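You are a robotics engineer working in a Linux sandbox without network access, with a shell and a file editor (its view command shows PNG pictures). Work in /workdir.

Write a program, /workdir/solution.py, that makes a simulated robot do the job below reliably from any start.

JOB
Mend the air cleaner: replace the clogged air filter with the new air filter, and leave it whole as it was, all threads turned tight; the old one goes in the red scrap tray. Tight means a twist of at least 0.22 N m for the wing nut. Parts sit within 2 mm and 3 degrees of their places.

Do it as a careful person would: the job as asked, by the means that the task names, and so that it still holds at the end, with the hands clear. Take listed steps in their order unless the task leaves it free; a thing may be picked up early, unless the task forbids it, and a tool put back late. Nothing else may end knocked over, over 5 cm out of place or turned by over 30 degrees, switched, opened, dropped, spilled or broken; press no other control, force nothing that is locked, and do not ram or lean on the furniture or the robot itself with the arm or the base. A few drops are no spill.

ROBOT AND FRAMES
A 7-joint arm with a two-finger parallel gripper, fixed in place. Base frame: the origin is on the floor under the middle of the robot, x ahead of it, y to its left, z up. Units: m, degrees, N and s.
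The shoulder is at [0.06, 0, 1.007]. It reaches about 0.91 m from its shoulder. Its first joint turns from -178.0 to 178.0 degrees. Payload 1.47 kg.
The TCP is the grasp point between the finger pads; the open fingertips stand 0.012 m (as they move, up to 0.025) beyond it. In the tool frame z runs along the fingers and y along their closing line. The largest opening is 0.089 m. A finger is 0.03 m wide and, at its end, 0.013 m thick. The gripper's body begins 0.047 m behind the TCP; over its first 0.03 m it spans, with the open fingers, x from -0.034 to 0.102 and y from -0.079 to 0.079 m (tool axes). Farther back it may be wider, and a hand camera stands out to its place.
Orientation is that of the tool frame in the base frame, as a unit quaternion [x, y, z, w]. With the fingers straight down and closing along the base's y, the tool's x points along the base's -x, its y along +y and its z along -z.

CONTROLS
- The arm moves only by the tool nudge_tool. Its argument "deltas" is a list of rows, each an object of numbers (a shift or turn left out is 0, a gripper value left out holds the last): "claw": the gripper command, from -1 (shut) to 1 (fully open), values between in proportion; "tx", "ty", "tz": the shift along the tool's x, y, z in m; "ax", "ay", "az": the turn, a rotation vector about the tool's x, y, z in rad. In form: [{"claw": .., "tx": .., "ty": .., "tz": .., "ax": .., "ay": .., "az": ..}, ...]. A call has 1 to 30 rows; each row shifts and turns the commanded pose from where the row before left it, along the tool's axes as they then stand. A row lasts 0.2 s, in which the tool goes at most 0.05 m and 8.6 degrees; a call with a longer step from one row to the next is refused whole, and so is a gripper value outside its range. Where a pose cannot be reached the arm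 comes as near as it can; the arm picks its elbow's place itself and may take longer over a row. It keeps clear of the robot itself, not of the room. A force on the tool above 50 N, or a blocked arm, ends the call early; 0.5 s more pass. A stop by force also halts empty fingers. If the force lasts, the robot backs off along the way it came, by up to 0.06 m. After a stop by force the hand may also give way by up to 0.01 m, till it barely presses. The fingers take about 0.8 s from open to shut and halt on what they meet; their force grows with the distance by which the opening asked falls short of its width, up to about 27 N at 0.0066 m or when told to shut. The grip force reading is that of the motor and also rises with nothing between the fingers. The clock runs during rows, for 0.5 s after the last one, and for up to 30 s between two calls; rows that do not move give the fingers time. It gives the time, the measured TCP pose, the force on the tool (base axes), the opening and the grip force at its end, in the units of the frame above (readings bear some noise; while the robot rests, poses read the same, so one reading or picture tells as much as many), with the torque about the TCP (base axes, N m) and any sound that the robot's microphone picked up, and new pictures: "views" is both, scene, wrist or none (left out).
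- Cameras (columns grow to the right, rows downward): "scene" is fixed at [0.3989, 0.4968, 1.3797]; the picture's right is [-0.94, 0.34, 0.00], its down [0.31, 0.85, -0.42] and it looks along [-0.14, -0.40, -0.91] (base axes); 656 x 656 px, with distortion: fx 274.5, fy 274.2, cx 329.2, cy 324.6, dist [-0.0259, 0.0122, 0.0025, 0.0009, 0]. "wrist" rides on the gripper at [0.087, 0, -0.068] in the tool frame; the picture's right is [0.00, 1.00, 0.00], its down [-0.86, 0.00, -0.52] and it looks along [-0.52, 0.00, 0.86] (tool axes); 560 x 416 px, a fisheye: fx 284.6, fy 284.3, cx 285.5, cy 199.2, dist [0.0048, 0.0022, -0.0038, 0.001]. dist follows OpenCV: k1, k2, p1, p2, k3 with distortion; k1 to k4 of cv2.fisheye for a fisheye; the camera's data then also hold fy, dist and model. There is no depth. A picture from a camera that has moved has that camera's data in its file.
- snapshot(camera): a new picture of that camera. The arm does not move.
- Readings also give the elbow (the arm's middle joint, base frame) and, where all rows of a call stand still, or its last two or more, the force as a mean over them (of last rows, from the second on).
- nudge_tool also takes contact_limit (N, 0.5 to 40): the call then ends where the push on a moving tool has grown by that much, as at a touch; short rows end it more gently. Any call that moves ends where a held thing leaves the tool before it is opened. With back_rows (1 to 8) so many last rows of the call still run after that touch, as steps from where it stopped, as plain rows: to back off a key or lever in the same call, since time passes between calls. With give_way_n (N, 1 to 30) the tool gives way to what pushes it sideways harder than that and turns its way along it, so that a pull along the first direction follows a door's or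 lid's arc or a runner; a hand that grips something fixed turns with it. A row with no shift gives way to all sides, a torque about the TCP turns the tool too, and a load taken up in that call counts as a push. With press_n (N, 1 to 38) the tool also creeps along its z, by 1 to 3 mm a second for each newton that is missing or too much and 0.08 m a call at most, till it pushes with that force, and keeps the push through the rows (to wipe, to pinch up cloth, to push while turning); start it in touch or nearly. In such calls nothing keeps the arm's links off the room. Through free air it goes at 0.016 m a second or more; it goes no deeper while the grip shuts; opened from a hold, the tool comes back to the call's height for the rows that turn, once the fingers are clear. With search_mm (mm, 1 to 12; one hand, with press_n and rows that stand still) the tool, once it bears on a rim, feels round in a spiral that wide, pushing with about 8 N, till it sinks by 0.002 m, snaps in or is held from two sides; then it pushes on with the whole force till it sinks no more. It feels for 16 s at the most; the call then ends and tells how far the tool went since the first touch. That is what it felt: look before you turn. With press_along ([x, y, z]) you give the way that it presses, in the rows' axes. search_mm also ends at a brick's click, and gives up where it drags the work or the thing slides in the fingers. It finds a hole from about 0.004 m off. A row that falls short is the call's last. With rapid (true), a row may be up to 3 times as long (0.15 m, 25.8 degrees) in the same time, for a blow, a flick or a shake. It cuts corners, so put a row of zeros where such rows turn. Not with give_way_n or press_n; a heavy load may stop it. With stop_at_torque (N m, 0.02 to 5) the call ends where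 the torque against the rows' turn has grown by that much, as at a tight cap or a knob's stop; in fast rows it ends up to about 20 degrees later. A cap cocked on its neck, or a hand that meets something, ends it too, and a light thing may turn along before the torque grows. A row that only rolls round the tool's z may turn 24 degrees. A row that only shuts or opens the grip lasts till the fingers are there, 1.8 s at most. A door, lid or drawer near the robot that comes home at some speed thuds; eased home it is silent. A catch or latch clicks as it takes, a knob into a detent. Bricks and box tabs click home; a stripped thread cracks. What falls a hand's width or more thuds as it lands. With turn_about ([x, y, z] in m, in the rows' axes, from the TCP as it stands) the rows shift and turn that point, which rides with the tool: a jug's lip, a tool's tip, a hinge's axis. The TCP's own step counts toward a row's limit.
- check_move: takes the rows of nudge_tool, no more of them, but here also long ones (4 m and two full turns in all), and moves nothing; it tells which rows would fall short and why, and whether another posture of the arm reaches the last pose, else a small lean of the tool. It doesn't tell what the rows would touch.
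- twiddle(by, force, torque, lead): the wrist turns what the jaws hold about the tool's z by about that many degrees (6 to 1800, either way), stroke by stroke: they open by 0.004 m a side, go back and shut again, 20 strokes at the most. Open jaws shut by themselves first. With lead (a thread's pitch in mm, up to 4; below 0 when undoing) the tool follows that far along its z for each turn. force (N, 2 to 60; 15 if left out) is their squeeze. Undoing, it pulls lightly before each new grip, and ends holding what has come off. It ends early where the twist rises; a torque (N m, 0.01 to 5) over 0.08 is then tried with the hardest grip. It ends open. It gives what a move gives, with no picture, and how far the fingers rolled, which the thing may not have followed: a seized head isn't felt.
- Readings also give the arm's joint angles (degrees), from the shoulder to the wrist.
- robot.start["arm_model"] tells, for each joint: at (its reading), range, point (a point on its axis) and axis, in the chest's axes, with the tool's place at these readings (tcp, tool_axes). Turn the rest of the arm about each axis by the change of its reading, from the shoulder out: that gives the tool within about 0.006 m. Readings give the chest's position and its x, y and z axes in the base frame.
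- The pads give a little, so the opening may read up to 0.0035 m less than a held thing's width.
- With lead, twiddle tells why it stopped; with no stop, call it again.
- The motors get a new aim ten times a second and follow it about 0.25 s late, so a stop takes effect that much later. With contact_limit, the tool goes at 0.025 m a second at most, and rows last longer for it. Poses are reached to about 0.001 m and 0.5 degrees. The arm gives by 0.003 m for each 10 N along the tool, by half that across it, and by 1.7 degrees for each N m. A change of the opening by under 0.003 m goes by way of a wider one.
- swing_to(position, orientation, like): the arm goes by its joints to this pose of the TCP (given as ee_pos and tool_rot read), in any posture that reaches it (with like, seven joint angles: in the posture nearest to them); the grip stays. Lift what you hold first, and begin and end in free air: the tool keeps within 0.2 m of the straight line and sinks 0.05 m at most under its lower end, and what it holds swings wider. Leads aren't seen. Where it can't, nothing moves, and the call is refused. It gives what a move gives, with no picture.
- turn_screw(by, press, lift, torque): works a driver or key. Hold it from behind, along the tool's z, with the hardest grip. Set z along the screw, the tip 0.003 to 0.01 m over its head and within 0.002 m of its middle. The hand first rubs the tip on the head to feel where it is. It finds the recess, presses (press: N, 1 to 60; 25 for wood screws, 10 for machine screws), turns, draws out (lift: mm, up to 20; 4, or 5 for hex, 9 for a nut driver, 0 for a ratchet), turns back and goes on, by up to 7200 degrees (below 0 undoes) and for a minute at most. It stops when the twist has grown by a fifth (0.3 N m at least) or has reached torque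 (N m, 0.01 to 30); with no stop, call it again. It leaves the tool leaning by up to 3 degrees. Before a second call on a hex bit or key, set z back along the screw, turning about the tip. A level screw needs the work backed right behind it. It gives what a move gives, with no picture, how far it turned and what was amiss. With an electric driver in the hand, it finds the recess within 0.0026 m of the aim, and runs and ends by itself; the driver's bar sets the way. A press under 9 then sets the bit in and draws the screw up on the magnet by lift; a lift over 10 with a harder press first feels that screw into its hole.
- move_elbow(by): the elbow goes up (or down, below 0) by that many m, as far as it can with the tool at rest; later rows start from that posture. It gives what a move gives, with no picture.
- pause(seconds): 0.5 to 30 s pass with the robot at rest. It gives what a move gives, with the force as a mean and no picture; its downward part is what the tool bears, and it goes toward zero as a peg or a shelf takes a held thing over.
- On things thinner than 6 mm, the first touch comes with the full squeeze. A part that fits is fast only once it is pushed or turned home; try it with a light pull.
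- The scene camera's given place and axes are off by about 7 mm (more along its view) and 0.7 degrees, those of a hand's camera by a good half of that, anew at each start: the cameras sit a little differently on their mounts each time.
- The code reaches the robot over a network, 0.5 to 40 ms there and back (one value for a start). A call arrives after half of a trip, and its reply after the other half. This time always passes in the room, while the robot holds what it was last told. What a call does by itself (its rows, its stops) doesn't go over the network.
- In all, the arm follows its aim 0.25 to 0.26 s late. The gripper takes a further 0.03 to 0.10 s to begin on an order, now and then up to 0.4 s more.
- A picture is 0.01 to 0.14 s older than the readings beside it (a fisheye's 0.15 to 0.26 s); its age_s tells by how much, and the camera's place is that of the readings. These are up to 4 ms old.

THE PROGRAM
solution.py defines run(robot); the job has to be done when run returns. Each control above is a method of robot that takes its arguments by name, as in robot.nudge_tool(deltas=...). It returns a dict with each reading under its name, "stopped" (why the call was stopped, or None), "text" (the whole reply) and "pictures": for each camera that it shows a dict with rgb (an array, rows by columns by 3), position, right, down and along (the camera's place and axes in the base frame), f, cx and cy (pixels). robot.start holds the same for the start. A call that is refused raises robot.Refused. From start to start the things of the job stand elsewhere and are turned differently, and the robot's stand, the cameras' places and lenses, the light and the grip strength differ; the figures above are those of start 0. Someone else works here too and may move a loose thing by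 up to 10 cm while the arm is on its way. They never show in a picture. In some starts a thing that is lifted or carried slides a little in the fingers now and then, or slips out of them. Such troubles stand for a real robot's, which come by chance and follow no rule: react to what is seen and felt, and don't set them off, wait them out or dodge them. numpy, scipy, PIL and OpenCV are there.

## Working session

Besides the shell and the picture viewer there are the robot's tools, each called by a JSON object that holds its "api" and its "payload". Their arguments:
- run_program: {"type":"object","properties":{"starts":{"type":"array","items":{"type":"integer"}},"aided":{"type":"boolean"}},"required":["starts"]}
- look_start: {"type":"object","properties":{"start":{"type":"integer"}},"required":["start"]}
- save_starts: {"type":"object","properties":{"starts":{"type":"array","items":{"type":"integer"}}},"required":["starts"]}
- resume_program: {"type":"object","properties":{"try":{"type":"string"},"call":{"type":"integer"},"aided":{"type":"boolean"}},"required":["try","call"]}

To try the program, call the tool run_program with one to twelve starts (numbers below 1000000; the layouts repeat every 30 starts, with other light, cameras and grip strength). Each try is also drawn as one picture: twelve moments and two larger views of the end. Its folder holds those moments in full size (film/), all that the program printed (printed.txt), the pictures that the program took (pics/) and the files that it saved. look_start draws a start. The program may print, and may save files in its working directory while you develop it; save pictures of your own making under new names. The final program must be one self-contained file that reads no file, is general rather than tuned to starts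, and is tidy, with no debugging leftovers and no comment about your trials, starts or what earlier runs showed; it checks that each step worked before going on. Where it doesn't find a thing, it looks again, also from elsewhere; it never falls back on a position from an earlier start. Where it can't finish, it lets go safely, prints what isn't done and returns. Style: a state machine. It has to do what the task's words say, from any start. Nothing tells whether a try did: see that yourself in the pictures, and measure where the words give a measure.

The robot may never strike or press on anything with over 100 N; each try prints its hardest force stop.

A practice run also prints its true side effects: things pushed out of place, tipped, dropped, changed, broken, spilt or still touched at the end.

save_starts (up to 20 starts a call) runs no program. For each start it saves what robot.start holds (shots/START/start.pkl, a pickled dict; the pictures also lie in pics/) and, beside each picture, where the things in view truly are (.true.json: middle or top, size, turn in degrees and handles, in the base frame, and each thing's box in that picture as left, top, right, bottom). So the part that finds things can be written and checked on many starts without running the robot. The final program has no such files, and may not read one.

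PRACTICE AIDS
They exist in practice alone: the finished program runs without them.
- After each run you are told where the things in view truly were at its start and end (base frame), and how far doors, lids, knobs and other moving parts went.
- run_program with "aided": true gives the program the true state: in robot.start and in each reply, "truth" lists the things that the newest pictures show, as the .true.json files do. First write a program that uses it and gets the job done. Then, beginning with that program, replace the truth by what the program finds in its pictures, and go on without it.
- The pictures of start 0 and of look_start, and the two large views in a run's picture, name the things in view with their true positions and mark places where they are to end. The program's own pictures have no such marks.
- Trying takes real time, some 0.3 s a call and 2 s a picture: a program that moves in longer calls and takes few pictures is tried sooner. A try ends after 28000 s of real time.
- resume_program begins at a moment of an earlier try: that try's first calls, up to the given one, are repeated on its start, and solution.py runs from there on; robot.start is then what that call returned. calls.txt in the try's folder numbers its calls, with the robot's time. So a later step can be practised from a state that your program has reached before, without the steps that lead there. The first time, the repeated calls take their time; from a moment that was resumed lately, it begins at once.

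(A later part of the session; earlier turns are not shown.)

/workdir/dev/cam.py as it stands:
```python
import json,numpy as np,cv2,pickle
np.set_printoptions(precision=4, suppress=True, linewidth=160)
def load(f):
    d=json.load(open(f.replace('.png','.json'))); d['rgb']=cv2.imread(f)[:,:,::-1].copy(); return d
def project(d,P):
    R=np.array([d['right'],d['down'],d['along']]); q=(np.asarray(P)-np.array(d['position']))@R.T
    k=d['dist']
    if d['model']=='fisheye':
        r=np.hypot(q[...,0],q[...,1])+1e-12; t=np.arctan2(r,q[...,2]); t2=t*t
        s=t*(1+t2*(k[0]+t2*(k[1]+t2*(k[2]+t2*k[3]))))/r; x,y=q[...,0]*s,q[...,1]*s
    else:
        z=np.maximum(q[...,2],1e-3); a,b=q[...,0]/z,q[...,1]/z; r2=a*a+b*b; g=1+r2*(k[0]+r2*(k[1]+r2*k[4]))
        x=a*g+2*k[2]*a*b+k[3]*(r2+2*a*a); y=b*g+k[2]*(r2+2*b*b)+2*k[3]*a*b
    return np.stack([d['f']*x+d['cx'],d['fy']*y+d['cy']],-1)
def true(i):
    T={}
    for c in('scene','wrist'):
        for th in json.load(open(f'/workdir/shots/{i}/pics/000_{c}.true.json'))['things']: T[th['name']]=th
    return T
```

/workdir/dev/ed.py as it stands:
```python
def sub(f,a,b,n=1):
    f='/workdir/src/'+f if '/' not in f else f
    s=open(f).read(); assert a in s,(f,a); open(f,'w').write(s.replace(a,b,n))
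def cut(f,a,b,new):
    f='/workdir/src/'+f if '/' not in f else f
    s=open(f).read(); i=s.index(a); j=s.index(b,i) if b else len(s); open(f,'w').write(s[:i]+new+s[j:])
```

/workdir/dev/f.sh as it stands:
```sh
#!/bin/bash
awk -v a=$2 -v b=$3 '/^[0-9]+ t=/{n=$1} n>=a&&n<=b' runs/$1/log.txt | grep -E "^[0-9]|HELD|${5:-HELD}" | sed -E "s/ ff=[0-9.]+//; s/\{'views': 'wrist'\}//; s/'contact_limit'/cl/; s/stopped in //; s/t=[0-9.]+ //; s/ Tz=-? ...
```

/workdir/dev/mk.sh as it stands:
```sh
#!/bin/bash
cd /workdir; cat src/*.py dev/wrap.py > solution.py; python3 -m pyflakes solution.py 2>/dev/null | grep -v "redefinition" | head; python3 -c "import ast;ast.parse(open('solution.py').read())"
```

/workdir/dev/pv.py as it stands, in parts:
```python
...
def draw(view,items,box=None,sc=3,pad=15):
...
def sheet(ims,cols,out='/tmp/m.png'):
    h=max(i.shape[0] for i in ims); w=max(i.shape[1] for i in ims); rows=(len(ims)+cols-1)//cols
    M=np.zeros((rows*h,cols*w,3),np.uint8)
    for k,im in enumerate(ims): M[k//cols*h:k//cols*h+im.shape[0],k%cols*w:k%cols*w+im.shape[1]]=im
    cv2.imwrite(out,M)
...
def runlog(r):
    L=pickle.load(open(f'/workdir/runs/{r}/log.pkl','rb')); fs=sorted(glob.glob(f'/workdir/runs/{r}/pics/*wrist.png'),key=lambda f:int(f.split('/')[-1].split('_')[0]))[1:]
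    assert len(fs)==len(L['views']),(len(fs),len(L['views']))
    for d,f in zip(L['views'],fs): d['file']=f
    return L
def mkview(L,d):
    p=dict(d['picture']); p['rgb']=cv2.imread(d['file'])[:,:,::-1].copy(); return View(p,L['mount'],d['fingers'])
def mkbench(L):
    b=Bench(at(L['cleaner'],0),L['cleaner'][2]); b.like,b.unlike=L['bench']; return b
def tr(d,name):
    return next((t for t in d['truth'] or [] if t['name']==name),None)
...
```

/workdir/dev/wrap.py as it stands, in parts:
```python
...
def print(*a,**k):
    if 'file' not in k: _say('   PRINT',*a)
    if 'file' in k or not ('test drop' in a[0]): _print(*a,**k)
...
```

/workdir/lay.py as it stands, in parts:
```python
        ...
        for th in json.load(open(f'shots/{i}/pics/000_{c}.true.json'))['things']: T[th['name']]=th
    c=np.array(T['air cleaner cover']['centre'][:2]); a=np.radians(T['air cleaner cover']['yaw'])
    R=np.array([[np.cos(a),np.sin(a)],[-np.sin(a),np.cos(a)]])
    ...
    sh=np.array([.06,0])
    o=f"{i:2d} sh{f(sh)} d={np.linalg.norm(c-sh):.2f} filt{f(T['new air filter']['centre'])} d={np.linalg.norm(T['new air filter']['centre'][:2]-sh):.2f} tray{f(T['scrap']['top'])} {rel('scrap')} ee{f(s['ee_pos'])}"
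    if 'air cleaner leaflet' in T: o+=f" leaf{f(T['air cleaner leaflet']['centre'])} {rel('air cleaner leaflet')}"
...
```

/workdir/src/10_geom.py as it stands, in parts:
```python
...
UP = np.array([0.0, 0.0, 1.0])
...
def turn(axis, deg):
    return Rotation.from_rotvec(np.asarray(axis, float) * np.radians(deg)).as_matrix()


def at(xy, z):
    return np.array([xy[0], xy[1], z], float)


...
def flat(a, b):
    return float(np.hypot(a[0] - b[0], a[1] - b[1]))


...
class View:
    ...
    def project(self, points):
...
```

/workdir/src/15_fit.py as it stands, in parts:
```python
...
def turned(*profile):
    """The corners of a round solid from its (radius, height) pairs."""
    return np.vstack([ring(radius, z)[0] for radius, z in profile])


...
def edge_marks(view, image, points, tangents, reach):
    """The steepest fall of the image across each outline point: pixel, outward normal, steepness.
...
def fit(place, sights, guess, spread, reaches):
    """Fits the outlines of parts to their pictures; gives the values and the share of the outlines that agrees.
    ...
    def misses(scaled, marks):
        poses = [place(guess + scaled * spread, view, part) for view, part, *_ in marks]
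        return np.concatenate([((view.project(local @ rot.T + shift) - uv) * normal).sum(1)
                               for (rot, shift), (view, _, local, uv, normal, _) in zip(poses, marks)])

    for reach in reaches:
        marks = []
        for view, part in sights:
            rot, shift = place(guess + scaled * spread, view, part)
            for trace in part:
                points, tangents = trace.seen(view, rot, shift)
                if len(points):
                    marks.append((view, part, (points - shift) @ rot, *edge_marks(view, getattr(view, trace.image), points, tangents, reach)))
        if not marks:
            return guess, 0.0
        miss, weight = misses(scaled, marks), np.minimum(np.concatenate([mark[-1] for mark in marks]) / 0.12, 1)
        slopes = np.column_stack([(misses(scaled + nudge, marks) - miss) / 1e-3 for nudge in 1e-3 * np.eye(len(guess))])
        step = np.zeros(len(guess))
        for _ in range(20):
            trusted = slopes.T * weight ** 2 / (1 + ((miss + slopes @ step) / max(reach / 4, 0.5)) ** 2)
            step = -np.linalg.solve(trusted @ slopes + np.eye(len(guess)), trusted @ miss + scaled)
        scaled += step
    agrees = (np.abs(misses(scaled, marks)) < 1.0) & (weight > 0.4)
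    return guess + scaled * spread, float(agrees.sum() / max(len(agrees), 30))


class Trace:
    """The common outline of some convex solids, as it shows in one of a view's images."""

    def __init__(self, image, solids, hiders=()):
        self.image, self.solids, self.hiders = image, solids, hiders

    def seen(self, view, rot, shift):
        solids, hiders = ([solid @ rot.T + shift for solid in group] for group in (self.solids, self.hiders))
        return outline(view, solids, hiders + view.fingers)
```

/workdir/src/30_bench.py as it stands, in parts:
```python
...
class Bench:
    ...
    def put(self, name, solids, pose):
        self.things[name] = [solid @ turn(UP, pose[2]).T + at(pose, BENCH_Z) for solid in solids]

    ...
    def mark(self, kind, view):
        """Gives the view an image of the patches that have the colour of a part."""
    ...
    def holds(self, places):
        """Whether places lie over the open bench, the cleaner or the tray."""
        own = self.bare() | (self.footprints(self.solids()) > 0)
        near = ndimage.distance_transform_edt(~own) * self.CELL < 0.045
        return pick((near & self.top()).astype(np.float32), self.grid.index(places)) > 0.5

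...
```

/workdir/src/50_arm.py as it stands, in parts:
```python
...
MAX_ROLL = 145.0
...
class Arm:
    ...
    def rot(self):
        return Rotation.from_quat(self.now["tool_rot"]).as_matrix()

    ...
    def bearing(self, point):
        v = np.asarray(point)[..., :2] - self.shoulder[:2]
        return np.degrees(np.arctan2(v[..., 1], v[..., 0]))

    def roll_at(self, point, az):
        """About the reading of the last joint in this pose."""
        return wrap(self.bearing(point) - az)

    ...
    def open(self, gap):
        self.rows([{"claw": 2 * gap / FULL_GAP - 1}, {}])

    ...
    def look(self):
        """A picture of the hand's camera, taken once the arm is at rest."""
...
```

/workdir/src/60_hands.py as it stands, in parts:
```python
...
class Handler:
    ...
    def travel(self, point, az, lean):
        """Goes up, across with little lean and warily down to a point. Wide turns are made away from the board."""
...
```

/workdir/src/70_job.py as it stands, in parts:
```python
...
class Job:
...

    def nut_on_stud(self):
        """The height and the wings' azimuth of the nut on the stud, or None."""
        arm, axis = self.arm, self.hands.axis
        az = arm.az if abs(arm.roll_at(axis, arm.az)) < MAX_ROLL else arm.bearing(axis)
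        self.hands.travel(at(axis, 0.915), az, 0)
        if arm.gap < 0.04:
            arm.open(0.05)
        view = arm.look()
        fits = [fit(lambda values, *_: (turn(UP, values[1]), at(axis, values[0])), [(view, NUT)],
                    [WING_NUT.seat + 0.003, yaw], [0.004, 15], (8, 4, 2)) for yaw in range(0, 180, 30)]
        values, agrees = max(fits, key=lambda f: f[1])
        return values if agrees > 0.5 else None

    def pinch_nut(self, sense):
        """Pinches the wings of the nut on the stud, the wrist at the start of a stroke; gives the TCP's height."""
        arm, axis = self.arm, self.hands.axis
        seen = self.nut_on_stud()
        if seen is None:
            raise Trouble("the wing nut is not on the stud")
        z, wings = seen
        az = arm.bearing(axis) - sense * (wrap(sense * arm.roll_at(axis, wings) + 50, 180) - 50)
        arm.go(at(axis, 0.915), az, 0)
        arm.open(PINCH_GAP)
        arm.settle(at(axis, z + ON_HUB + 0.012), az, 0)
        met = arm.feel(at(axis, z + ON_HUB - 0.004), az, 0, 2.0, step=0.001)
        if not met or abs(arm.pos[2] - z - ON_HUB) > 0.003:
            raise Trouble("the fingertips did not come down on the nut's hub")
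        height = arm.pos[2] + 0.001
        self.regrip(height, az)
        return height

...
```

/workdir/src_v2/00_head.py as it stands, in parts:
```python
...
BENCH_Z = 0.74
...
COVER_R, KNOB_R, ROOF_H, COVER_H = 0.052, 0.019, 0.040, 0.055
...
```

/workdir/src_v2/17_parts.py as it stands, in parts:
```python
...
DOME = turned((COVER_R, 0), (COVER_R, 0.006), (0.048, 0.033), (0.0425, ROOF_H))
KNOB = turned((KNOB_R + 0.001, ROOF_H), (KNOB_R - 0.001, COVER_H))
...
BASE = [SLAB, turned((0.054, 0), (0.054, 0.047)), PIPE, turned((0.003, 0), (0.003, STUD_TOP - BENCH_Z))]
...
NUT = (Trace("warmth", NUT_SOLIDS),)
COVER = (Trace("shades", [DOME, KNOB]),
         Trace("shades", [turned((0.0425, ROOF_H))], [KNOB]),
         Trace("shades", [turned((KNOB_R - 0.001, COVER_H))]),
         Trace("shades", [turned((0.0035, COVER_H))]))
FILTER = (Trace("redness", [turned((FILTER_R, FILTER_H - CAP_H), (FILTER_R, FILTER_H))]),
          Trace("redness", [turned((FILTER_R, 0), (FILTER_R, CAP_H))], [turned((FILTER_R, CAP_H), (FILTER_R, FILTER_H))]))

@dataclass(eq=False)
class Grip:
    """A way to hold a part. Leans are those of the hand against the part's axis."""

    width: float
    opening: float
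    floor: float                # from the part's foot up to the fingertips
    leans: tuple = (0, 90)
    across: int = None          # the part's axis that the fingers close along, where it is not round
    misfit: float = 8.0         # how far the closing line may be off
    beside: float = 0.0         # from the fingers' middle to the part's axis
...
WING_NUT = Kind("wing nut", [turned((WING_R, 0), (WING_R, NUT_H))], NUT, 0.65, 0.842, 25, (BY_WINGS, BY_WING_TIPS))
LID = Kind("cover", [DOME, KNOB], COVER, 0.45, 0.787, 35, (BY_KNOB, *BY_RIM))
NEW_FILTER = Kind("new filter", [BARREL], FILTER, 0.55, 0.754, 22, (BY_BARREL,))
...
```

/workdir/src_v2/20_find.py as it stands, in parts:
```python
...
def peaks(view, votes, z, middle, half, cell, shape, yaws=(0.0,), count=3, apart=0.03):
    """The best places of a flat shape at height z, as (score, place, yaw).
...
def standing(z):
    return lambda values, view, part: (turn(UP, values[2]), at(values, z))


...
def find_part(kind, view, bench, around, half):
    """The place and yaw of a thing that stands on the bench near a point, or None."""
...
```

```bash
cd /workdir; dev/f.sh 022_start71 250 372 150 'TRUE|FOUND|RESCUE' | grep -v "travel/go\|look_round"
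```

```text
251 pick/grasp/open 2 p=[359.9 545.3 814.8] az=59.8 L=-0.3 gap=15.7 F=[-0.2 0.2 0.1] q3=14 q7=8 
252 pick/grasp/settle/go 3 p=[359.0 545.5 802.8] az=59.8 L=0.4 gap=15.7 F=[0.2 0.2 0.0] q3=14 q7=8 
253 pick/grasp/settle 3 p=[359.1 545.6 803.0] az=59.8 L=0.4 gap=15.7 F=[0.0 0.3 -0.1] q3=14 q7=8 
254 pick/grasp/feel 8 {cl: 3.0} p=[359.8 545.9 775.7] az=59.8 L=-0.2 gap=15.7 F=[0.3 -0.9 0.2] q3=14 q7=8 
255 pick/grasp/shut 3 p=[359.8 546.0 775.9] az=59.8 L=-0.2 gap=3.6 F=[0.1 0.1 0.3] q3=14 q7=8 
256 pick/grasp/look 1 p=[359.8 546.0 775.9] az=59.8 L=-0.2 gap=3.6 F=[0.0 -0.2 0.6] q3=14 q7=8 
 HELD wing nut [0.2 0.2 26.9] yaw -120.0 tilt 1
257 pick/grasp/lift/rise/feel 6 {cl: 12.0} p=[360.3 545.8 801.2] az=59.8 L=-0.1 gap=0.1 F=[-0.3 0.1 0.7] q3=14 q7=8 
258 open 2 p=[360.9 545.1 801.4] az=59.8 L=-0.1 gap=14.9 F=[0.2 0.0 0.1] q3=14 q7=8 
259 rise/feel 6 {cl: 12.0} p=[360.7 545.3 826.4] az=59.8 L=-0.1 gap=14.9 F=[-0.1 -0.8 0.4] q3=14 q7=8 
260 rise/go/go 6 p=[362.2 546.4 939.3] az=59.9 L=-0.1 gap=14.9 F=[-0.3 -0.4 0.5] q3=16 q7=6 
 TRUE wing nut [362 547 749] yaw -120.0 tilt 0
 FOUND wing nut [362 547 749] tilt 0 toward -178 merit 0.7 from axis 149
272 pick/travel/feel 12 {cl: 5.0} p=[360.8 546.6 885.3] az=59.9 L=0.1 gap=14.9 F=[0.9 -0.1 0.1] q3=16 q7=7 
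273 pick/look 1 p=[360.4 546.9 885.2] az=60.0 L=0.1 gap=14.9 F=[0.5 0.1 -0.1] q3=16 q7=7 
274 pick/travel/feel 14 {cl: 5.0} p=[361.2 549.6 820.8] az=60.9 L=0.3 gap=14.9 F=[-0.7 0.1 -0.2] q3=15 q7=7 
275 pick/look 1 p=[361.2 549.4 820.5] az=60.9 L=0.3 gap=14.9 F=[0.1 0.1 -0.1] q3=15 q7=7 
277 pick/grasp/open 2 p=[361.4 548.3 814.6] az=60.0 L=-0.3 gap=16.0 F=[-0.0 0.0 -0.1] q3=15 q7=8 
278 pick/grasp/settle/go 3 p=[360.8 546.3 802.3] az=60.3 L=0.2 gap=16.0 F=[0.0 -0.1 -0.3] q3=15 q7=8 
279 pick/grasp/settle 3 p=[362.1 547.5 802.6] az=60.3 L=0.2 gap=16.0 F=[0.0 0.1 0.1] q3=15 q7=8 
280 pick/grasp/feel 7 {cl: 3.0} p=[361.7 548.8 776.3] az=60.3 L=-0.2 gap=16.0 F=[-0.1 -0.8 0.5] q3=14 q7=8 
281 pick/grasp/settle 3 p=[362.0 547.3 775.7] az=60.3 L=-0.2 gap=16.0 F=[0.0 -0.2 -0.0] q3=14 q7=8 
282 pick/grasp/settle 3 p=[360.6 547.3 774.4] az=60.3 L=-0.2 gap=16.0 F=[0.1 0.2 0.1] q3=14 q7=8 
283 pick/grasp/settle 3 p=[361.7 548.2 774.9] az=60.3 L=-0.2 gap=16.0 F=[0.2 0.1 0.1] q3=14 q7=8 
284 pick/grasp/shut 3 p=[361.7 548.2 775.0] az=60.3 L=-0.2 gap=3.1 F=[0.0 0.1 0.2] q3=14 q7=8 
285 pick/grasp/look 1 p=[361.7 548.2 775.0] az=60.3 L=-0.2 gap=3.1 F=[0.0 0.3 0.1] q3=14 q7=8 
 HELD wing nut [-0.4 -0.5 26.0] yaw -120.0 tilt 1
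286 pick/grasp/lift/rise/feel 6 {cl: 12.0} p=[362.0 547.8 799.3] az=60.3 L=-0.2 gap=3.1 F=[0.6 -0.4 -0.7] q3=15 q7=8 
287 pick/grasp/lift/rise/go/go 7 p=[361.9 547.3 942.6] az=60.3 L=-0.2 gap=0.0 F=[-0.3 -0.2 0.3] q3=17 q7=6 STOP row 7: the held thing left the tool
288 open 2 p=[361.9 547.3 942.6] az=60.3 L=-0.2 gap=14.8 F=[-0.1 0.1 -0.1] q3=17 q7=6 
 TRUE wing nut [338 563 746] yaw -110.0 tilt 123
 FOUND wing nut [338 563 746] tilt 124 toward 159 merit 0.78 from axis 121
297 rescue/open 2 p=[361.5 615.2 964.7] az=138.9 L=7.8 gap=52.1 F=[-0.1 0.0 -0.1] q3=31 q7=-69 
299 rescue/travel/feel 22 {cl: 5.0} p=[351.1 558.1 830.6] az=158.5 L=15.4 gap=52.1 F=[0.7 -0.4 0.3] q3=38 q7=-93 
300 rescue/settle 3 p=[350.6 557.9 831.8] az=158.5 L=15.4 gap=52.1 F=[-0.1 -0.1 -0.0] q3=38 q7=-92 
301 rescue/feel 22 {cl: 2.0} p=[336.3 563.2 770.0] az=158.4 L=14.9 gap=52.1 F=[0.6 -0.4 -0.1] q3=35 q7=-91 
302 rescue/shut 3 p=[336.2 564.7 774.6] az=158.4 L=14.8 gap=9.2 F=[-0.0 -0.6 4.9] q3=36 q7=-91 
 RESCUE wing nut grip 1 against 139 lean 15 gap 9.2
303 rescue/lift/rise/feel 6 {cl: 12.0} p=[335.1 563.1 795.1] az=158.4 L=14.5 gap=9.2 F=[0.1 -0.1 -0.4] q3=36 q7=-90 
304 rescue/lift/rise/go/go 8 p=[334.7 562.0 965.4] az=158.4 L=14.9 gap=0.1 F=[0.3 -0.3 0.3] q3=41 q7=-90 STOP row 8: the held thing left the tool
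305 open 2 p=[334.7 562.0 965.4] az=158.4 L=14.9 gap=15.0 F=[-0.1 0.1 -0.1] q3=41 q7=-90 
 TRUE wing nut [336 562 747] yaw 158.0 tilt 90
 FOUND wing nut [335 561 747] tilt 96 toward 68 merit 0.88 from axis 119
312 rescue/open 2 p=[344.5 615.6 964.2] az=-10.0 L=2.2 gap=52.0 F=[-0.1 0.1 0.3] q3=5 q7=78 
314 rescue/travel/feel 22 {cl: 5.0} p=[345.3 567.4 830.1] az=8.7 L=-0.1 gap=52.0 F=[0.1 -0.6 -0.1] q3=8 q7=58 
315 rescue/settle/go 3 p=[345.5 564.6 831.1] az=8.4 L=0.1 gap=52.0 F=[-0.1 -0.4 0.1] q3=8 q7=59 
316 rescue/feel 22 {cl: 2.0} p=[345.0 564.9 765.1] az=8.4 L=0.1 gap=52.0 F=[0.3 0.6 -0.3] q3=8 q7=59 
317 rescue/shut 3 p=[345.1 565.0 765.3] az=8.4 L=0.2 gap=13.6 F=[0.1 0.1 0.3] q3=8 q7=59 
 RESCUE wing nut grip 1 against 0 lean 0 gap 13.6
318 rescue/lift/rise/feel 6 {cl: 12.0} p=[345.2 564.4 789.5] az=8.9 L=-0.1 gap=13.6 F=[0.3 0.4 -0.6] q3=8 q7=58 
319 rescue/lift/rise/go/go 8 p=[344.3 564.6 966.2] az=8.4 L=0.2 gap=13.6 F=[0.0 -0.2 0.3] q3=9 q7=58 
320 rescue/lift/check_hold/look 1 p=[344.4 564.6 966.0] az=8.4 L=0.2 gap=13.6 F=[-0.1 -0.1 -0.0] q3=9 q7=58 
 HELD wing nut [-10.9 -5.1 17.9] yaw 162.0 tilt 92
322 park/carry/check_hold/look 1 p=[369.2 547.6 965.2] az=15.2 L=0.0 gap=13.6 F=[0.4 0.0 -0.1] q3=10 q7=48 
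 HELD wing nut [-10.5 -4.2 18.2] yaw 169.0 tilt 92
323 park/set_down/travel/feel 30 {cl: 5.0} p=[368.8 547.8 814.2] az=15.2 L=-0.2 gap=13.6 F=[0.3 0.0 0.3] q3=9 q7=50 
324 park/set_down/travel/feel 4 {cl: 5.0} p=[368.8 547.8 794.2] az=15.2 L=-0.3 gap=13.6 F=[0.1 -0.4 -0.2] q3=9 q7=50 
325 park/set_down/check_hold/look 1 p=[368.9 547.8 794.8] az=15.2 L=-0.2 gap=13.6 F=[-0.3 -0.0 0.3] q3=9 q7=50 
 HELD wing nut [-10.2 -4.1 17.8] yaw 169.0 tilt 93
326 park/set_down/feel 23 {cl: 2.0} p=[368.8 547.3 765.4] az=14.7 L=0.0 gap=13.6 F=[1.1 0.5 0.0] q3=8 q7=50 STOP row 17: touch
327 park/set_down/release/open 2 p=[368.7 547.2 765.3] az=14.7 L=0.0 gap=50.9 F=[0.2 0.1 -0.0] q3=8 q7=50 
328 park/set_down/release/rise/feel 6 {cl: 12.0} p=[369.4 546.5 790.6] az=14.7 L=0.3 gap=52.0 F=[0.4 -0.1 -0.8] q3=8 q7=50 
329 park/set_down/release/rise/go/go 7 p=[369.9 548.4 939.8] az=14.7 L=0.3 gap=52.0 F=[0.0 0.1 0.6] q3=10 q7=49 
 TRUE wing nut [358 549 747] yaw 169.0 tilt 90
 FOUND wing nut [357 547 747] tilt 95 toward 80 merit 0.87 from axis 145
338 rescue/open 2 p=[359.2 616.0 965.1] az=139.0 L=8.0 gap=51.1 F=[0.1 0.0 -0.1] q3=32 q7=-69 
342 rescue/travel/feel 22 {cl: 5.0} p=[364.2 559.8 831.7] az=65.2 L=-0.1 gap=51.0 F=[0.4 0.0 0.3] q3=17 q7=4 
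343 rescue/settle/go 3 p=[361.1 558.3 830.8] az=65.2 L=-0.1 gap=51.5 F=[-0.2 -0.2 0.1] q3=17 q7=4 
344 rescue/feel 22 {cl: 2.0} p=[362.0 558.3 764.8] az=65.2 L=-0.1 gap=51.1 F=[0.6 0.5 -0.5] q3=15 q7=5 
345 rescue/shut 3 p=[362.0 558.3 764.8] az=65.2 L=-0.1 gap=37.4 F=[0.0 -0.0 0.2] q3=15 q7=5 
 RESCUE wing nut grip 1 against 96 lean 0 gap 37.4
346 rescue/lift/rise/feel 6 {cl: 12.0} p=[361.2 558.7 790.2] az=65.2 L=-0.1 gap=37.4 F=[-0.3 -0.2 -1.1] q3=16 q7=4 
347 rescue/lift/rise/go/go 8 p=[362.0 559.2 963.4] az=65.2 L=0.1 gap=37.4 F=[0.0 -0.3 0.1] q3=18 q7=2 
348 rescue/lift/check_hold/look 1 p=[362.0 559.1 963.1] az=65.2 L=0.1 gap=37.4 F=[0.2 -0.1 0.2] q3=18 q7=2 
 HELD wing nut [-10.9 0.5 17.1] yaw 169.0 tilt 89
353 park/carry/check_hold/look 1 p=[351.7 568.3 967.0] az=150.0 L=69.8 gap=37.4 F=[0.1 0.1 -0.2] q3=58 q7=-103 
 HELD wing nut [-10.5 1.3 17.8] yaw -105.0 tilt 24
354 park/carry/check_hold/look 1 p=[351.7 568.4 967.0] az=150.0 L=69.8 gap=37.4 F=[-0.1 0.2 -0.1] q3=58 q7=-103 
355 park/carry/check_hold/look 1 p=[351.7 568.3 967.0] az=150.0 L=69.8 gap=37.4 F=[0.2 0.2 -0.1] q3=58 q7=-103 
356 park/set_down/travel/feel 30 {cl: 5.0} p=[351.5 569.0 819.1] az=150.0 L=69.8 gap=37.4 F=[-0.2 0.4 0.2] q3=52 q7=-112 
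357 park/set_down/travel/feel 4 {cl: 5.0} p=[351.1 569.3 800.1] az=150.0 L=69.8 gap=37.4 F=[0.1 0.0 0.4] q3=52 q7=-114 
358 park/set_down/check_hold/look 1 p=[351.1 569.3 800.1] az=150.0 L=69.8 gap=37.4 F=[0.4 0.0 -0.1] q3=52 q7=-114 
 HELD wing nut [-10.9 0.8 16.9] yaw -105.0 tilt 24
359 park/set_down/feel 24 {cl: 2.0} p=[350.8 570.1 767.3] az=150.0 L=69.8 gap=37.4 F=[0.4 0.4 0.6] q3=51 q7=-115 STOP row 19: touch
360 park/set_down/release/open 2 p=[351.5 569.3 767.2] az=150.0 L=69.8 gap=52.0 F=[0.1 0.1 -0.1] q3=51 q7=-115 
361 park/set_down/release/rise/feel 6 {cl: 12.0} p=[350.2 569.0 792.3] az=150.0 L=69.8 gap=52.0 F=[0.1 0.7 -0.1] q3=52 q7=-114 
362 park/set_down/release/rise/go/go 7 p=[350.4 571.0 940.8] az=150.0 L=69.8 gap=52.0 F=[0.1 0.2 0.5] q3=57 q7=-104 
 TRUE wing nut [345 577 749] yaw -108.0 tilt 0
 FOUND wing nut [345 576 749] tilt 10 toward -84 merit 0.66 from axis 121
```

```bash
cd /workdir; cat > /tmp/t25.py <<'E'
exec(open('/workdir/dev/pv.py').read())
ims=[]
for r in sys.argv[1:]:
    L=runlog(r); axis=at(L['cleaner'],0)
    for d in [d for d in L['views'] if 'nut_on_stud' in d['where']][:3]:
        v=mkview(L,d)
        fits = [fit(lambda values, *_: (turn(UP, values[1]), at(axis, values[0])), [(v, NUT)],[WING_NUT.seat + 0.003, yaw], [0.004, 15], (8, 4, 2)) for yaw in range(0, 180, 30)]
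        x,q=max(fits,key=lambda f:f[1]); print(r,d['call'],x,q,tr(d,'wing nut')['centre'][2]-0.009)
        u=v.project(at(axis,x[0]+.009)).astype(int); bx=(u[0]-55,u[1]-45,u[0]+55,u[1]+45)
        ims.append(draw(v,[(NUT[0].seen(v,turn(UP,x[1]),at(axis,x[0]))[0][::3],(0,0,255))],box=bx,sc=3))
sheet(ims,3)
E
python3 /tmp/t25.py 022_start63 022_start70 022_start62
```

```text
022_start63 18 [  0.8409 181.8555] 0.5657894736842105 0.842
022_start63 269 [  0.8456 113.3726] 0.4473684210526316 0.847
022_start63 273 [  0.8458 113.9926] 0.5789473684210527 0.847
022_start70 18 [  0.8425 136.6927] 0.6710526315789473 0.842
022_start70 259 [ 0.8467 58.6539] 0.6233766233766234 0.847
022_start70 365 [  0.8414 104.391 ] 0.868421052631579 0.842
022_start62 18 [  0.8426 135.4762] 1.0 0.842
022_start62 280 [  0.8475 109.6434] 1.0 0.847
022_start62 384 [  0.8416 -24.8648] 0.9333333333333333 0.842
```

View /tmp/m.png

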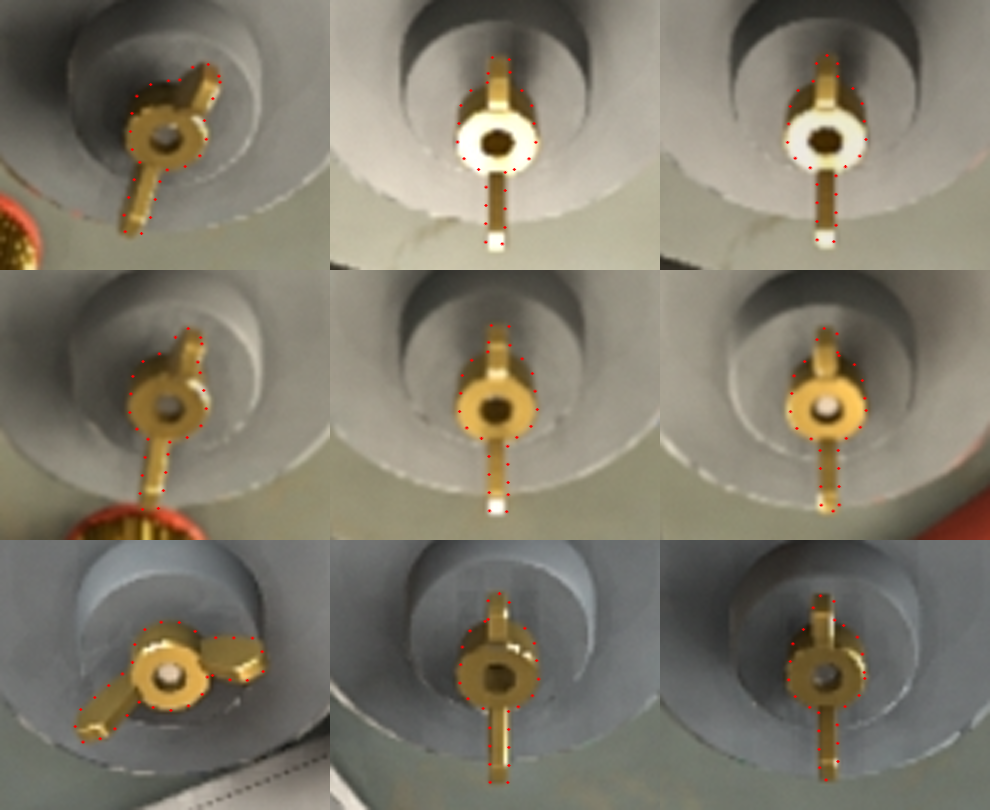

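```bash
cd /workdir; cat > /tmp/e.py <<'E'
exec(open('/workdir/dev/ed.py').read())
cut('70_job.py','    def nut_on_stud(self):','    def pinch_nut','''    def nut_on_stud(self):
        """The height and the wings' azimuth of the nut on the stud, or None. Glare may call for a second look."""
        arm, axis = self.arm, self.hands.axis
        first = np.clip(arm.roll_at(axis, arm.az), -MAX_ROLL, MAX_ROLL)
        for roll in (first, first - np.copysign(70, first)):
            self.hands.travel(at(axis, 0.915), arm.bearing(axis) - roll, 0)
            if arm.gap < 0.04:
                arm.open(0.05)
            view = arm.look()
            fits = [fit(lambda values, *_: (turn(UP, values[1]), at(axis + values[2] * arm.rot[:, 1], values[0])), [(view, NUT)],
                        [WING_NUT.seat + 0.003, yaw, 0], [0.004, 15, 0.0005], (8, 4, 2)) for yaw in range(0, 180, 30)]
            values, agrees = max(fits, key=lambda f: f[1])
            if agrees > 0.5 and abs(values[2]) < 0.002:
                return values[:2]
        return None

''')
E
python3 /tmp/e.py
sed -i 's/\[(v, NUT)\],\[WING_NUT.seat + 0.003, yaw\], \[0.004, 15\]/[(v, NUT)],[WING_NUT.seat + 0.003, yaw,0], [0.004, 15,0.0005]/; s/at(axis, values\[0\])/at(axis+values[2]*d["rot"][:,1], values[0])/' /tmp/t25.py; python3 /tmp/t25.py 022_start63 022_start70 022_start62
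cat > dev/margins.py <<'E'
import sys,re,collections
for r in sys.argv[1:]:
    best=collections.OrderedDict(); cur=None
    for l in open(f'{r}/log.txt'):
        m=re.match(r'(\d+) t=\S+ (\S+)',l)
        if m: cur=(int(m[1]),m[2]); continue
        m=re.match(r'\s+fit (\S+) .* (\S+)$',l)
        if m:
            k=(cur,m[1]); best[k]=max(best.get(k,0),float(m[2]))
    g=collections.OrderedDict()
    for ((n,w),f),q in best.items():
        st=w.split('/')[0]
        key=None
        if 'is_seated' in f and 'nut' not in f: key='seat:'+st[-5:]
        elif st in('survey','measure'): key=st[:4]+':'+f[-5:]
        elif w.endswith('pick/look') : key='pick:'+st[-5:]
        elif 'nut_on_stud' in f: key='stud'
        if key: g.setdefault(key,[]).append(q)
    print(r[9:],' '.join(f"{k}={min(v):.2f}" for k,v in g.items()))
E
python3 dev/margins.py runs/022_*
```

```text
022_start63 18 [ 0.8411  0.6725 -0.0004] 0.7236842105263158 0.842
022_start63 269 [  0.8456 113.7      0.0001] 0.5657894736842105 0.847
022_start63 273 [  0.8458 113.5615  -0.0001] 0.5263157894736842 0.847
022_start70 18 [  0.8424 136.3361   0.0002] 0.7894736842105263 0.842
022_start70 259 [ 0.8469 58.66   -0.0004] 0.8441558441558441 0.847
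022_start70 365 [  0.8416 104.3052  -0.0003] 0.9210526315789473 0.842
022_start62 18 [  0.8425 135.2644   0.0001] 1.0 0.842
022_start62 280 [  0.8475 109.693   -0.0001] 0.9743589743589743 0.847
022_start62 384 [  0.8416 155.7188  -0.0002] 0.9866666666666667 0.842
start60 surv:nding=0.99 meas:asure=0.99 meas:nding=0.93 stud=0.95 seat:cover=0.67 seat:p_old=0.96 pick:ilter=0.95 pick:cover=0.59 pick:t_nut=0.84
start61 surv:nding=0.99 meas:asure=0.99 meas:nding=0.91 stud=0.76 seat:cover=0.66 seat:p_old=1.00 pick:ilter=0.99 pick:cover=0.58 pick:t_nut=0.86
start62 surv:nding=0.94 meas:asure=1.00 meas:nding=0.79 stud=0.93 seat:cover=0.76 seat:p_old=0.95 pick:ilter=0.85 pick:cover=0.56 pick:t_nut=0.88
start63 surv:nding=1.00 meas:asure=1.00 meas:nding=0.94 stud=0.45 seat:cover=0.62 seat:p_old=1.00 pick:ilter=0.96 pick:cover=0.58 pick:t_nut=0.89
start64 surv:nding=0.74 meas:asure=1.00 meas:nding=0.84 stud=0.84 seat:cover=0.58 seat:p_old=0.99 pick:ilter=0.90 pick:cover=0.45 pick:t_nut=0.88
start65 surv:nding=0.98 meas:asure=1.00 meas:nding=0.87 stud=0.87 seat:cover=0.67 seat:p_old=0.99 pick:ilter=0.89 pick:cover=0.61 pick:t_nut=0.92
start66 surv:nding=0.99 meas:asure=1.00 meas:nding=1.00 stud=0.84 seat:cover=0.64 seat:p_old=1.00 pick:ilter=0.95 pick:cover=0.63 pick:t_nut=0.87
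start67 surv:nding=0.98 meas:asure=1.00 meas:nding=0.96 stud=0.82 seat:cover=0.58 seat:p_old=1.00 pick:ilter=0.94 pick:cover=0.64 pick:t_nut=0.82
start68 surv:nding=0.86 meas:asure=0.99 meas:nding=0.92 stud=0.85 seat:cover=0.63 seat:p_old=0.98 pick:ilter=0.83 pick:cover=0.66 pick:t_nut=0.86
start69 surv:nding=0.69 meas:asure=1.00 meas:nding=0.99 stud=0.88 seat:cover=0.57 seat:p_old=1.00 pick:ilter=0.98 pick:cover=0.61 pick:t_nut=0.86
start70 surv:nding=0.95 meas:asure=1.00 meas:nding=0.84 stud=0.62 seat:cover=0.48 seat:p_old=1.00 pick:ilter=0.91 pick:cover=0.58 pick:t_nut=0.75
start71 surv:nding=0.66 meas:asure=1.00 meas:nding=0.98 stud=0.72 seat:cover=0.70 seat:p_old=1.00 pick:ilter=0.98 pick:cover=0.59 pick:t_nut=0.93
```

```bash
cd /workdir; cat > /tmp/t26.py <<'E'
exec(open('/workdir/dev/pv.py').read())
ims=[]
for r in sys.argv[1:]:
    L=runlog(r); axis=at(L['cleaner'],0)
    for d in [d for d in L['views'] if d['where'].startswith('remove_cover/is_seated') or d['where'].endswith('fit_cover/fit_part/pick/look')][:3]:
        v=mkview(L,d); t=tr(d,'air cleaner cover'); c=np.array(t['centre'])-LID.middle
        x,q=fit(lambda values, *_: (np.eye(3), values), [(v, COVER)],c, [0.002, 0.002, 0.002], (8, 4, 2))
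        items=[]; per=[]
        for T in COVER:
            p,tg=T.seen(v,np.eye(3),x)
            if not len(p): continue
            uv,n,s=edge_marks(v,v.shades,p,tg,2); miss=((v.project(p)-uv)*n).sum(1)
            weak=s<0.048; off=(abs(miss)>1)&~weak; good=~weak&~off
            items+=[(p[good],(0,255,0)),(p[weak],(255,0,0)),(p[off],(0,0,255))]; per.append((len(p),round(weak.mean(),2),round(off.mean(),2)))
        print(r,d['call'],((x-c)*1e3).round(1),round(q,2),per)
        u=v.project(x+LID.middle).astype(int); u=np.clip(u,110,[450,306]); ims.append(draw(v,items,box=(u[0]-110,u[1]-110,u[0]+110,u[1]+110),sc=2))
sheet(ims,3)
E
python3 /tmp/t26.py 022_start70 022_start64 | sed 's/np.float64//g'
```

```text
022_start70 126 [0.6 0.7 1.9] 0.47 [(160, (0.03), (0.29)), (160, (0.27), (0.44)), (80, (0.1), (0.4)), (15, (0.0), (0.8))]
022_start64 133 [ 0.3 -0.2  1.5] 0.59 [(160, (0.08), (0.18)), (160, (0.12), (0.34)), (78, (0.47), (0.04)), (15, (0.0), (0.87))]
```

View /tmp/m.png

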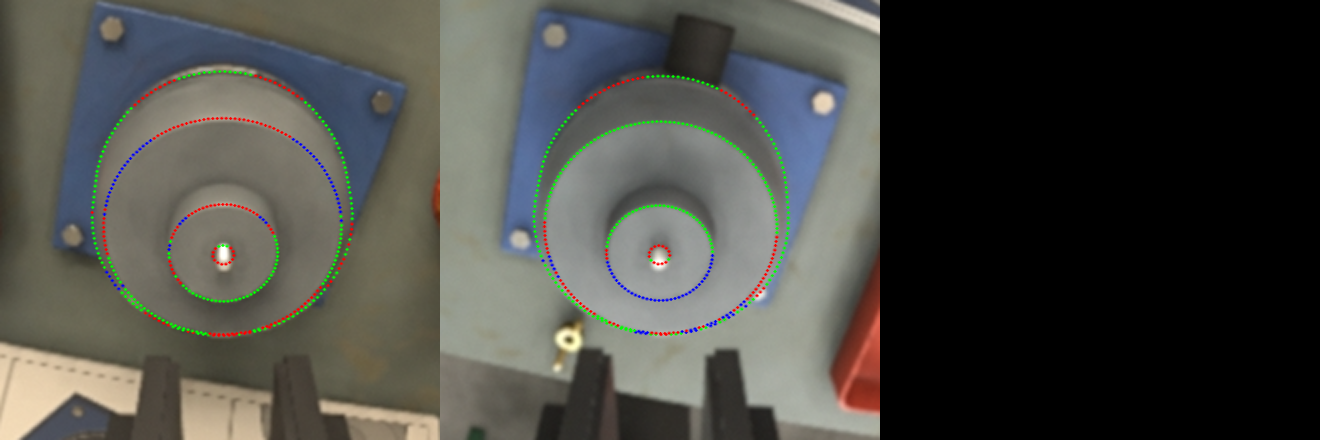

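```bash
cd /workdir; cat > /tmp/t27.py <<'E'
exec(open('/workdir/dev/pv.py').read())
def scores(v,x):
    out=[]
    P=[T.seen(v,np.eye(3),x) for T in COVER]; p=np.vstack([a for a,b in P]); tg=np.vstack([b for a,b in P])
    if len(p)<5: return [0]*4
    for reach,tol,st in ((2,1.0,.048),(2,1.5,.048),(3,1.7,.04),(4,2,.035)):
        uv,n,s=edge_marks(v,v.shades,p,tg,reach); miss=((v.project(p)-uv)*n).sum(1)
        out.append(((abs(miss)<tol)&(s>st)).sum()/max(len(p),30))
    return out
T,F,ST,SF=[],[],[],[]
for r in sorted(glob.glob('runs/022_*')):
    r=r[5:]; L=runlog(r); axis=at(L['cleaner'],0); b=mkbench(L); b.put('c',BASE,L['cleaner'])
    for d in L['views'][7:]:
        v=mkview(L,d); t=tr(d,'air cleaner cover'); c=np.array(t['centre'])-LID.middle if t else None
        if 'is_seated' in d['where'] and 'nut' not in d['where']:
            seat=at(axis,LID.seat)
            x,q=max([fit(lambda values, *_: (np.eye(3), values), [(v, COVER)],seat+up*UP, [0.002, 0.002, 0.002], (8, 4, 2)) for up in (0,.008,.018)],key=lambda f:f[1])
            (ST if d['where'].startswith('remove') else SF).append(scores(v,x))
        if not('pick/look' in d['where'] or 'carry' in d['where'] or 'look_round' in d['where']): continue
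        if c is not None and c[2]>0.745 and flat(c,axis)>0.01: continue
        for sc,pl,_ in peaks(v, v.dark, BENCH_Z + COVER_H, d['pos'], 0.2, 0.0015, hole_shape, count=5):
            if sc>0.25 and b.holds(pl):
                x,q=fit(standing(BENCH_Z), [(v, COVER)], [pl[0],pl[1],0], [0.01, 0.01, 15], (8, 4, 2))
                ok=c is not None and flat(x,c)<0.004 and c[2]<.745
                (T if ok else F).append(scores(v,at(x,BENCH_Z))+[d['where'].endswith('fit_cover/fit_part/pick/look') or 'pick' in d['where'] and 'cover' in d['where'],flat(x,c) if c is not None else 1])
T,F,ST,SF=map(np.array,(T,F,ST,SF)); P=T[T[:,4]>0]
print(len(T),len(F),len(P))
print('true  p0,5,50',np.percentile(T[:,:4],[0,5,50],axis=0)); print('pick',np.percentile(P[:,:4],[0,5,50],axis=0),P[:,5].max()); print('false p90,99,100',np.percentile(F[:,:4],[90,99,100],axis=0)); print(F[np.argsort(-F[:,2])[:6]])
print('seat true',np.percentile(ST,[0,50],axis=0),'false',SF.max(0))
E
time python3 /tmp/t27.py
```

```text
11 354 0
true  p0,5,50 [[0.6472 0.6933 0.6963 0.7185]
 [0.6495 0.6966 0.7024 0.7396]
 [0.7289 0.8083 0.8275 0.8184]]Traceback (most recent call last):
  File "/tmp/t27.py", line 28, in <module>
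    print('true  p0,5,50',np.percentile(T[:,:4],[0,5,50],axis=0)); print('pick',np.percentile(P[:,:4],[0,5,50],axis=0),P[:,5].max()); print('false p90,99,100',np.percentile(F[:,:4],[90,99,100],axis=0)); print(F[np.argsort(-F[:,2])[:6]])
                                                                                ~~~~~~~~~~~~~^^^^^^^^^^^^^^^^^^^^^^^^^
    return _quantile_unchecked(
        a, q, axis, out, overwrite_input, method, keepdims, weights)
    return _ureduce(a,
                    func=_quantile_ureduce_func,
    ...<5 lines>...
                    overwrite_input=overwrite_input,
                    method=method)
    r = func(a, **kwargs)
    result = _quantile(arr,
                       quantiles=q,
    ...<2 lines>...
                       out=out,
                       weights=wgt)
    slices_having_nans = np.isnan(arr[-1, ...])
                                  ~~~^^^^^^^^^
IndexError: index -1 is out of bounds for axis 0 with size 0

real	1m0.698s
user	1m12.122s
sys	0m0.534s
```

```bash
cd /workdir; sed -i "s#'pick/look' in d\['where'\]#d['where'].endswith('pick')#; s#d\['where'\].endswith('fit_cover/fit_part/pick/look') or ##" /tmp/t27.py; time python3 /tmp/t27.py
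```

```text
60 695 28
true  p0,5,50 [[0.4302 0.5547 0.6504 0.6692]
 [0.5224 0.5774 0.6874 0.7224]
 [0.7161 0.8021 0.8267 0.8361]]
pick [[0.4522 0.5548 0.6825 0.7295]
 [0.4944 0.5764 0.6885 0.7364]
 [0.6501 0.7975 0.8153 0.8361]] 0.001028812579116159
false p90,99,100 [[0.2153 0.2926 0.3027 0.3276]
 [0.3774 0.5108 0.4866 0.5085]
 [0.8043 0.8652 0.8739 0.887 ]]
[[0.8043 0.8652 0.8739 0.887  0.     0.0043]
 [0.6    0.7    0.6667 0.6667 0.     0.3397]
 [0.6333 0.7    0.6667 0.6667 0.     0.3407]
 [0.6    0.6333 0.6333 0.6333 0.     0.3413]
 [0.303  0.4545 0.5455 0.5455 0.     0.1581]
 [0.3466 0.5307 0.5415 0.5451 0.     0.4415]]
seat true [[0.4795 0.6586 0.6723 0.682 ]
 [0.6543 0.7818 0.799  0.789 ]] false [0.3092 0.4442 0.4684 0.5024]
real	1m26.323s
user	1m48.665s
sys	0m0.334s
```

```bash
cd /workdir; cat > /tmp/e.py <<'E'
exec(open('/workdir/dev/ed.py').read())
sub('15_fit.py','''for (rot, shift), (view, _, local, uv, normal, _) in zip(poses, marks)])''','''for (rot, shift), (view, _, local, uv, normal, *_) in zip(poses, marks)])''')
sub('15_fit.py','''                    marks.append((view, part, (points - shift) @ rot, *edge_marks(view, getattr(view, trace.image), points, tangents, reach)))
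''','''                    edges = edge_marks(view, getattr(view, trace.image), points, tangents, max(reach, int(2 * trace.slack)))
                    marks.append((view, part, (points - shift) @ rot, *edges, np.full(len(points), trace.slack)))
''')
sub('15_fit.py','''        miss, weight = misses(scaled, marks), np.minimum(np.concatenate([mark[-1] for mark in marks]) / 0.12, 1)
''','''        steepness, slack = np.hstack([mark[-2:] for mark in marks])
        miss, weight = misses(scaled, marks), np.minimum(steepness / 0.12, 1)
''')
sub('15_fit.py','''    agrees = (np.abs(misses(scaled, marks)) < 1.0) & (weight > 0.4)
    return guess + scaled * spread, float(agrees.sum() / max(len(agrees), 30))
''','''    agrees = (np.abs(misses(scaled, marks)) < slack) & (weight > 0.35)
    return guess + scaled * spread, float(agrees.sum() / max(len(agrees), 30 * sum(len(part) for _, part in sights)))
''')
cut('15_fit.py','class Trace:','    def seen','''@dataclass(eq=False)
class Trace:
    """The common outline of some convex solids, as it shows in one of a view's images."""

    image: str
    solids: list
    hiders: tuple = ()
    slack: float = 1.0          # by how many pixels the edge may be off

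''')
cut('17_parts.py','COVER = (','FILTER = (','''COVER = (Trace("shades", [DOME, KNOB], slack=1.7),
         Trace("shades", [turned((0.0425, ROOF_H))], [KNOB], slack=1.7),
         Trace("shades", [turned((KNOB_R - 0.001, COVER_H))], slack=1.7),
         Trace("shades", [turned((0.0035, COVER_H))], slack=1.7))
''')
sub('17_parts.py','COVER, 0.45, 0.787','COVER, 0.56, 0.787')
E
python3 /tmp/e.py; cat > /tmp/t28.py <<'E'
exec(open('/workdir/dev/pv.py').read())
# every find_part call again on logged views: misses and false finds per kind
K={WING_NUT:'wing nut',LID:'air cleaner cover',NEW_FILTER:'new air filter'}
res={k:[] for k in K}
for r in sys.argv[1:]:
    r=r[5:]; L=runlog(r); axis=at(L['cleaner'],0); b=mkbench(L); b.put('c',BASE,L['cleaner'])
    for d in L['views'][7:]:
        if not d['where'].endswith('pick'): continue
        v=mkview(L,d)
        for k,n in K.items():
            t=tr(d,n); c=np.array(t['centre'])-k.middle if t else None
            target=c is not None and c[2]<.745 and flat(c,d['pos'])<0.1
            x=find_part(k,v,b,c if target else d['pos'],0.15)
            if x is None:
                if target: res[k].append(('miss',r,d['call'],round(flat(c,d['pos']),3)))
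            elif c is None or flat(x,c)>0.006: res[k].append(('false',r,d['call'],x[:2].round(3).tolist(),None if c is None else round(flat(x,c),3)))
            elif target: res[k].append(flat(x,c))
for k,v in res.items():
    e=[x for x in v if isinstance(x,float)]; print(k.name,len(e),'max err',round(max(e)*1e3,1),[x for x in v if not isinstance(x,float)])
E
time python3 /tmp/t28.py runs/022_*
```

```text
wing nut 36 max err 1.8 []
cover 31 max err 2.3 [('miss', '022_start70', 173, 0.093)]
new filter 28 max err 1.3 []
real	1m23.879s
user	1m23.748s
sys	0m0.163s
```

```bash
cd /workdir; dev/mk.sh; df -h /workdir | tail -1; du -sh runs
```

```text
/dev/vda        252G  1.9G   80G   3% /
414M	runs
```

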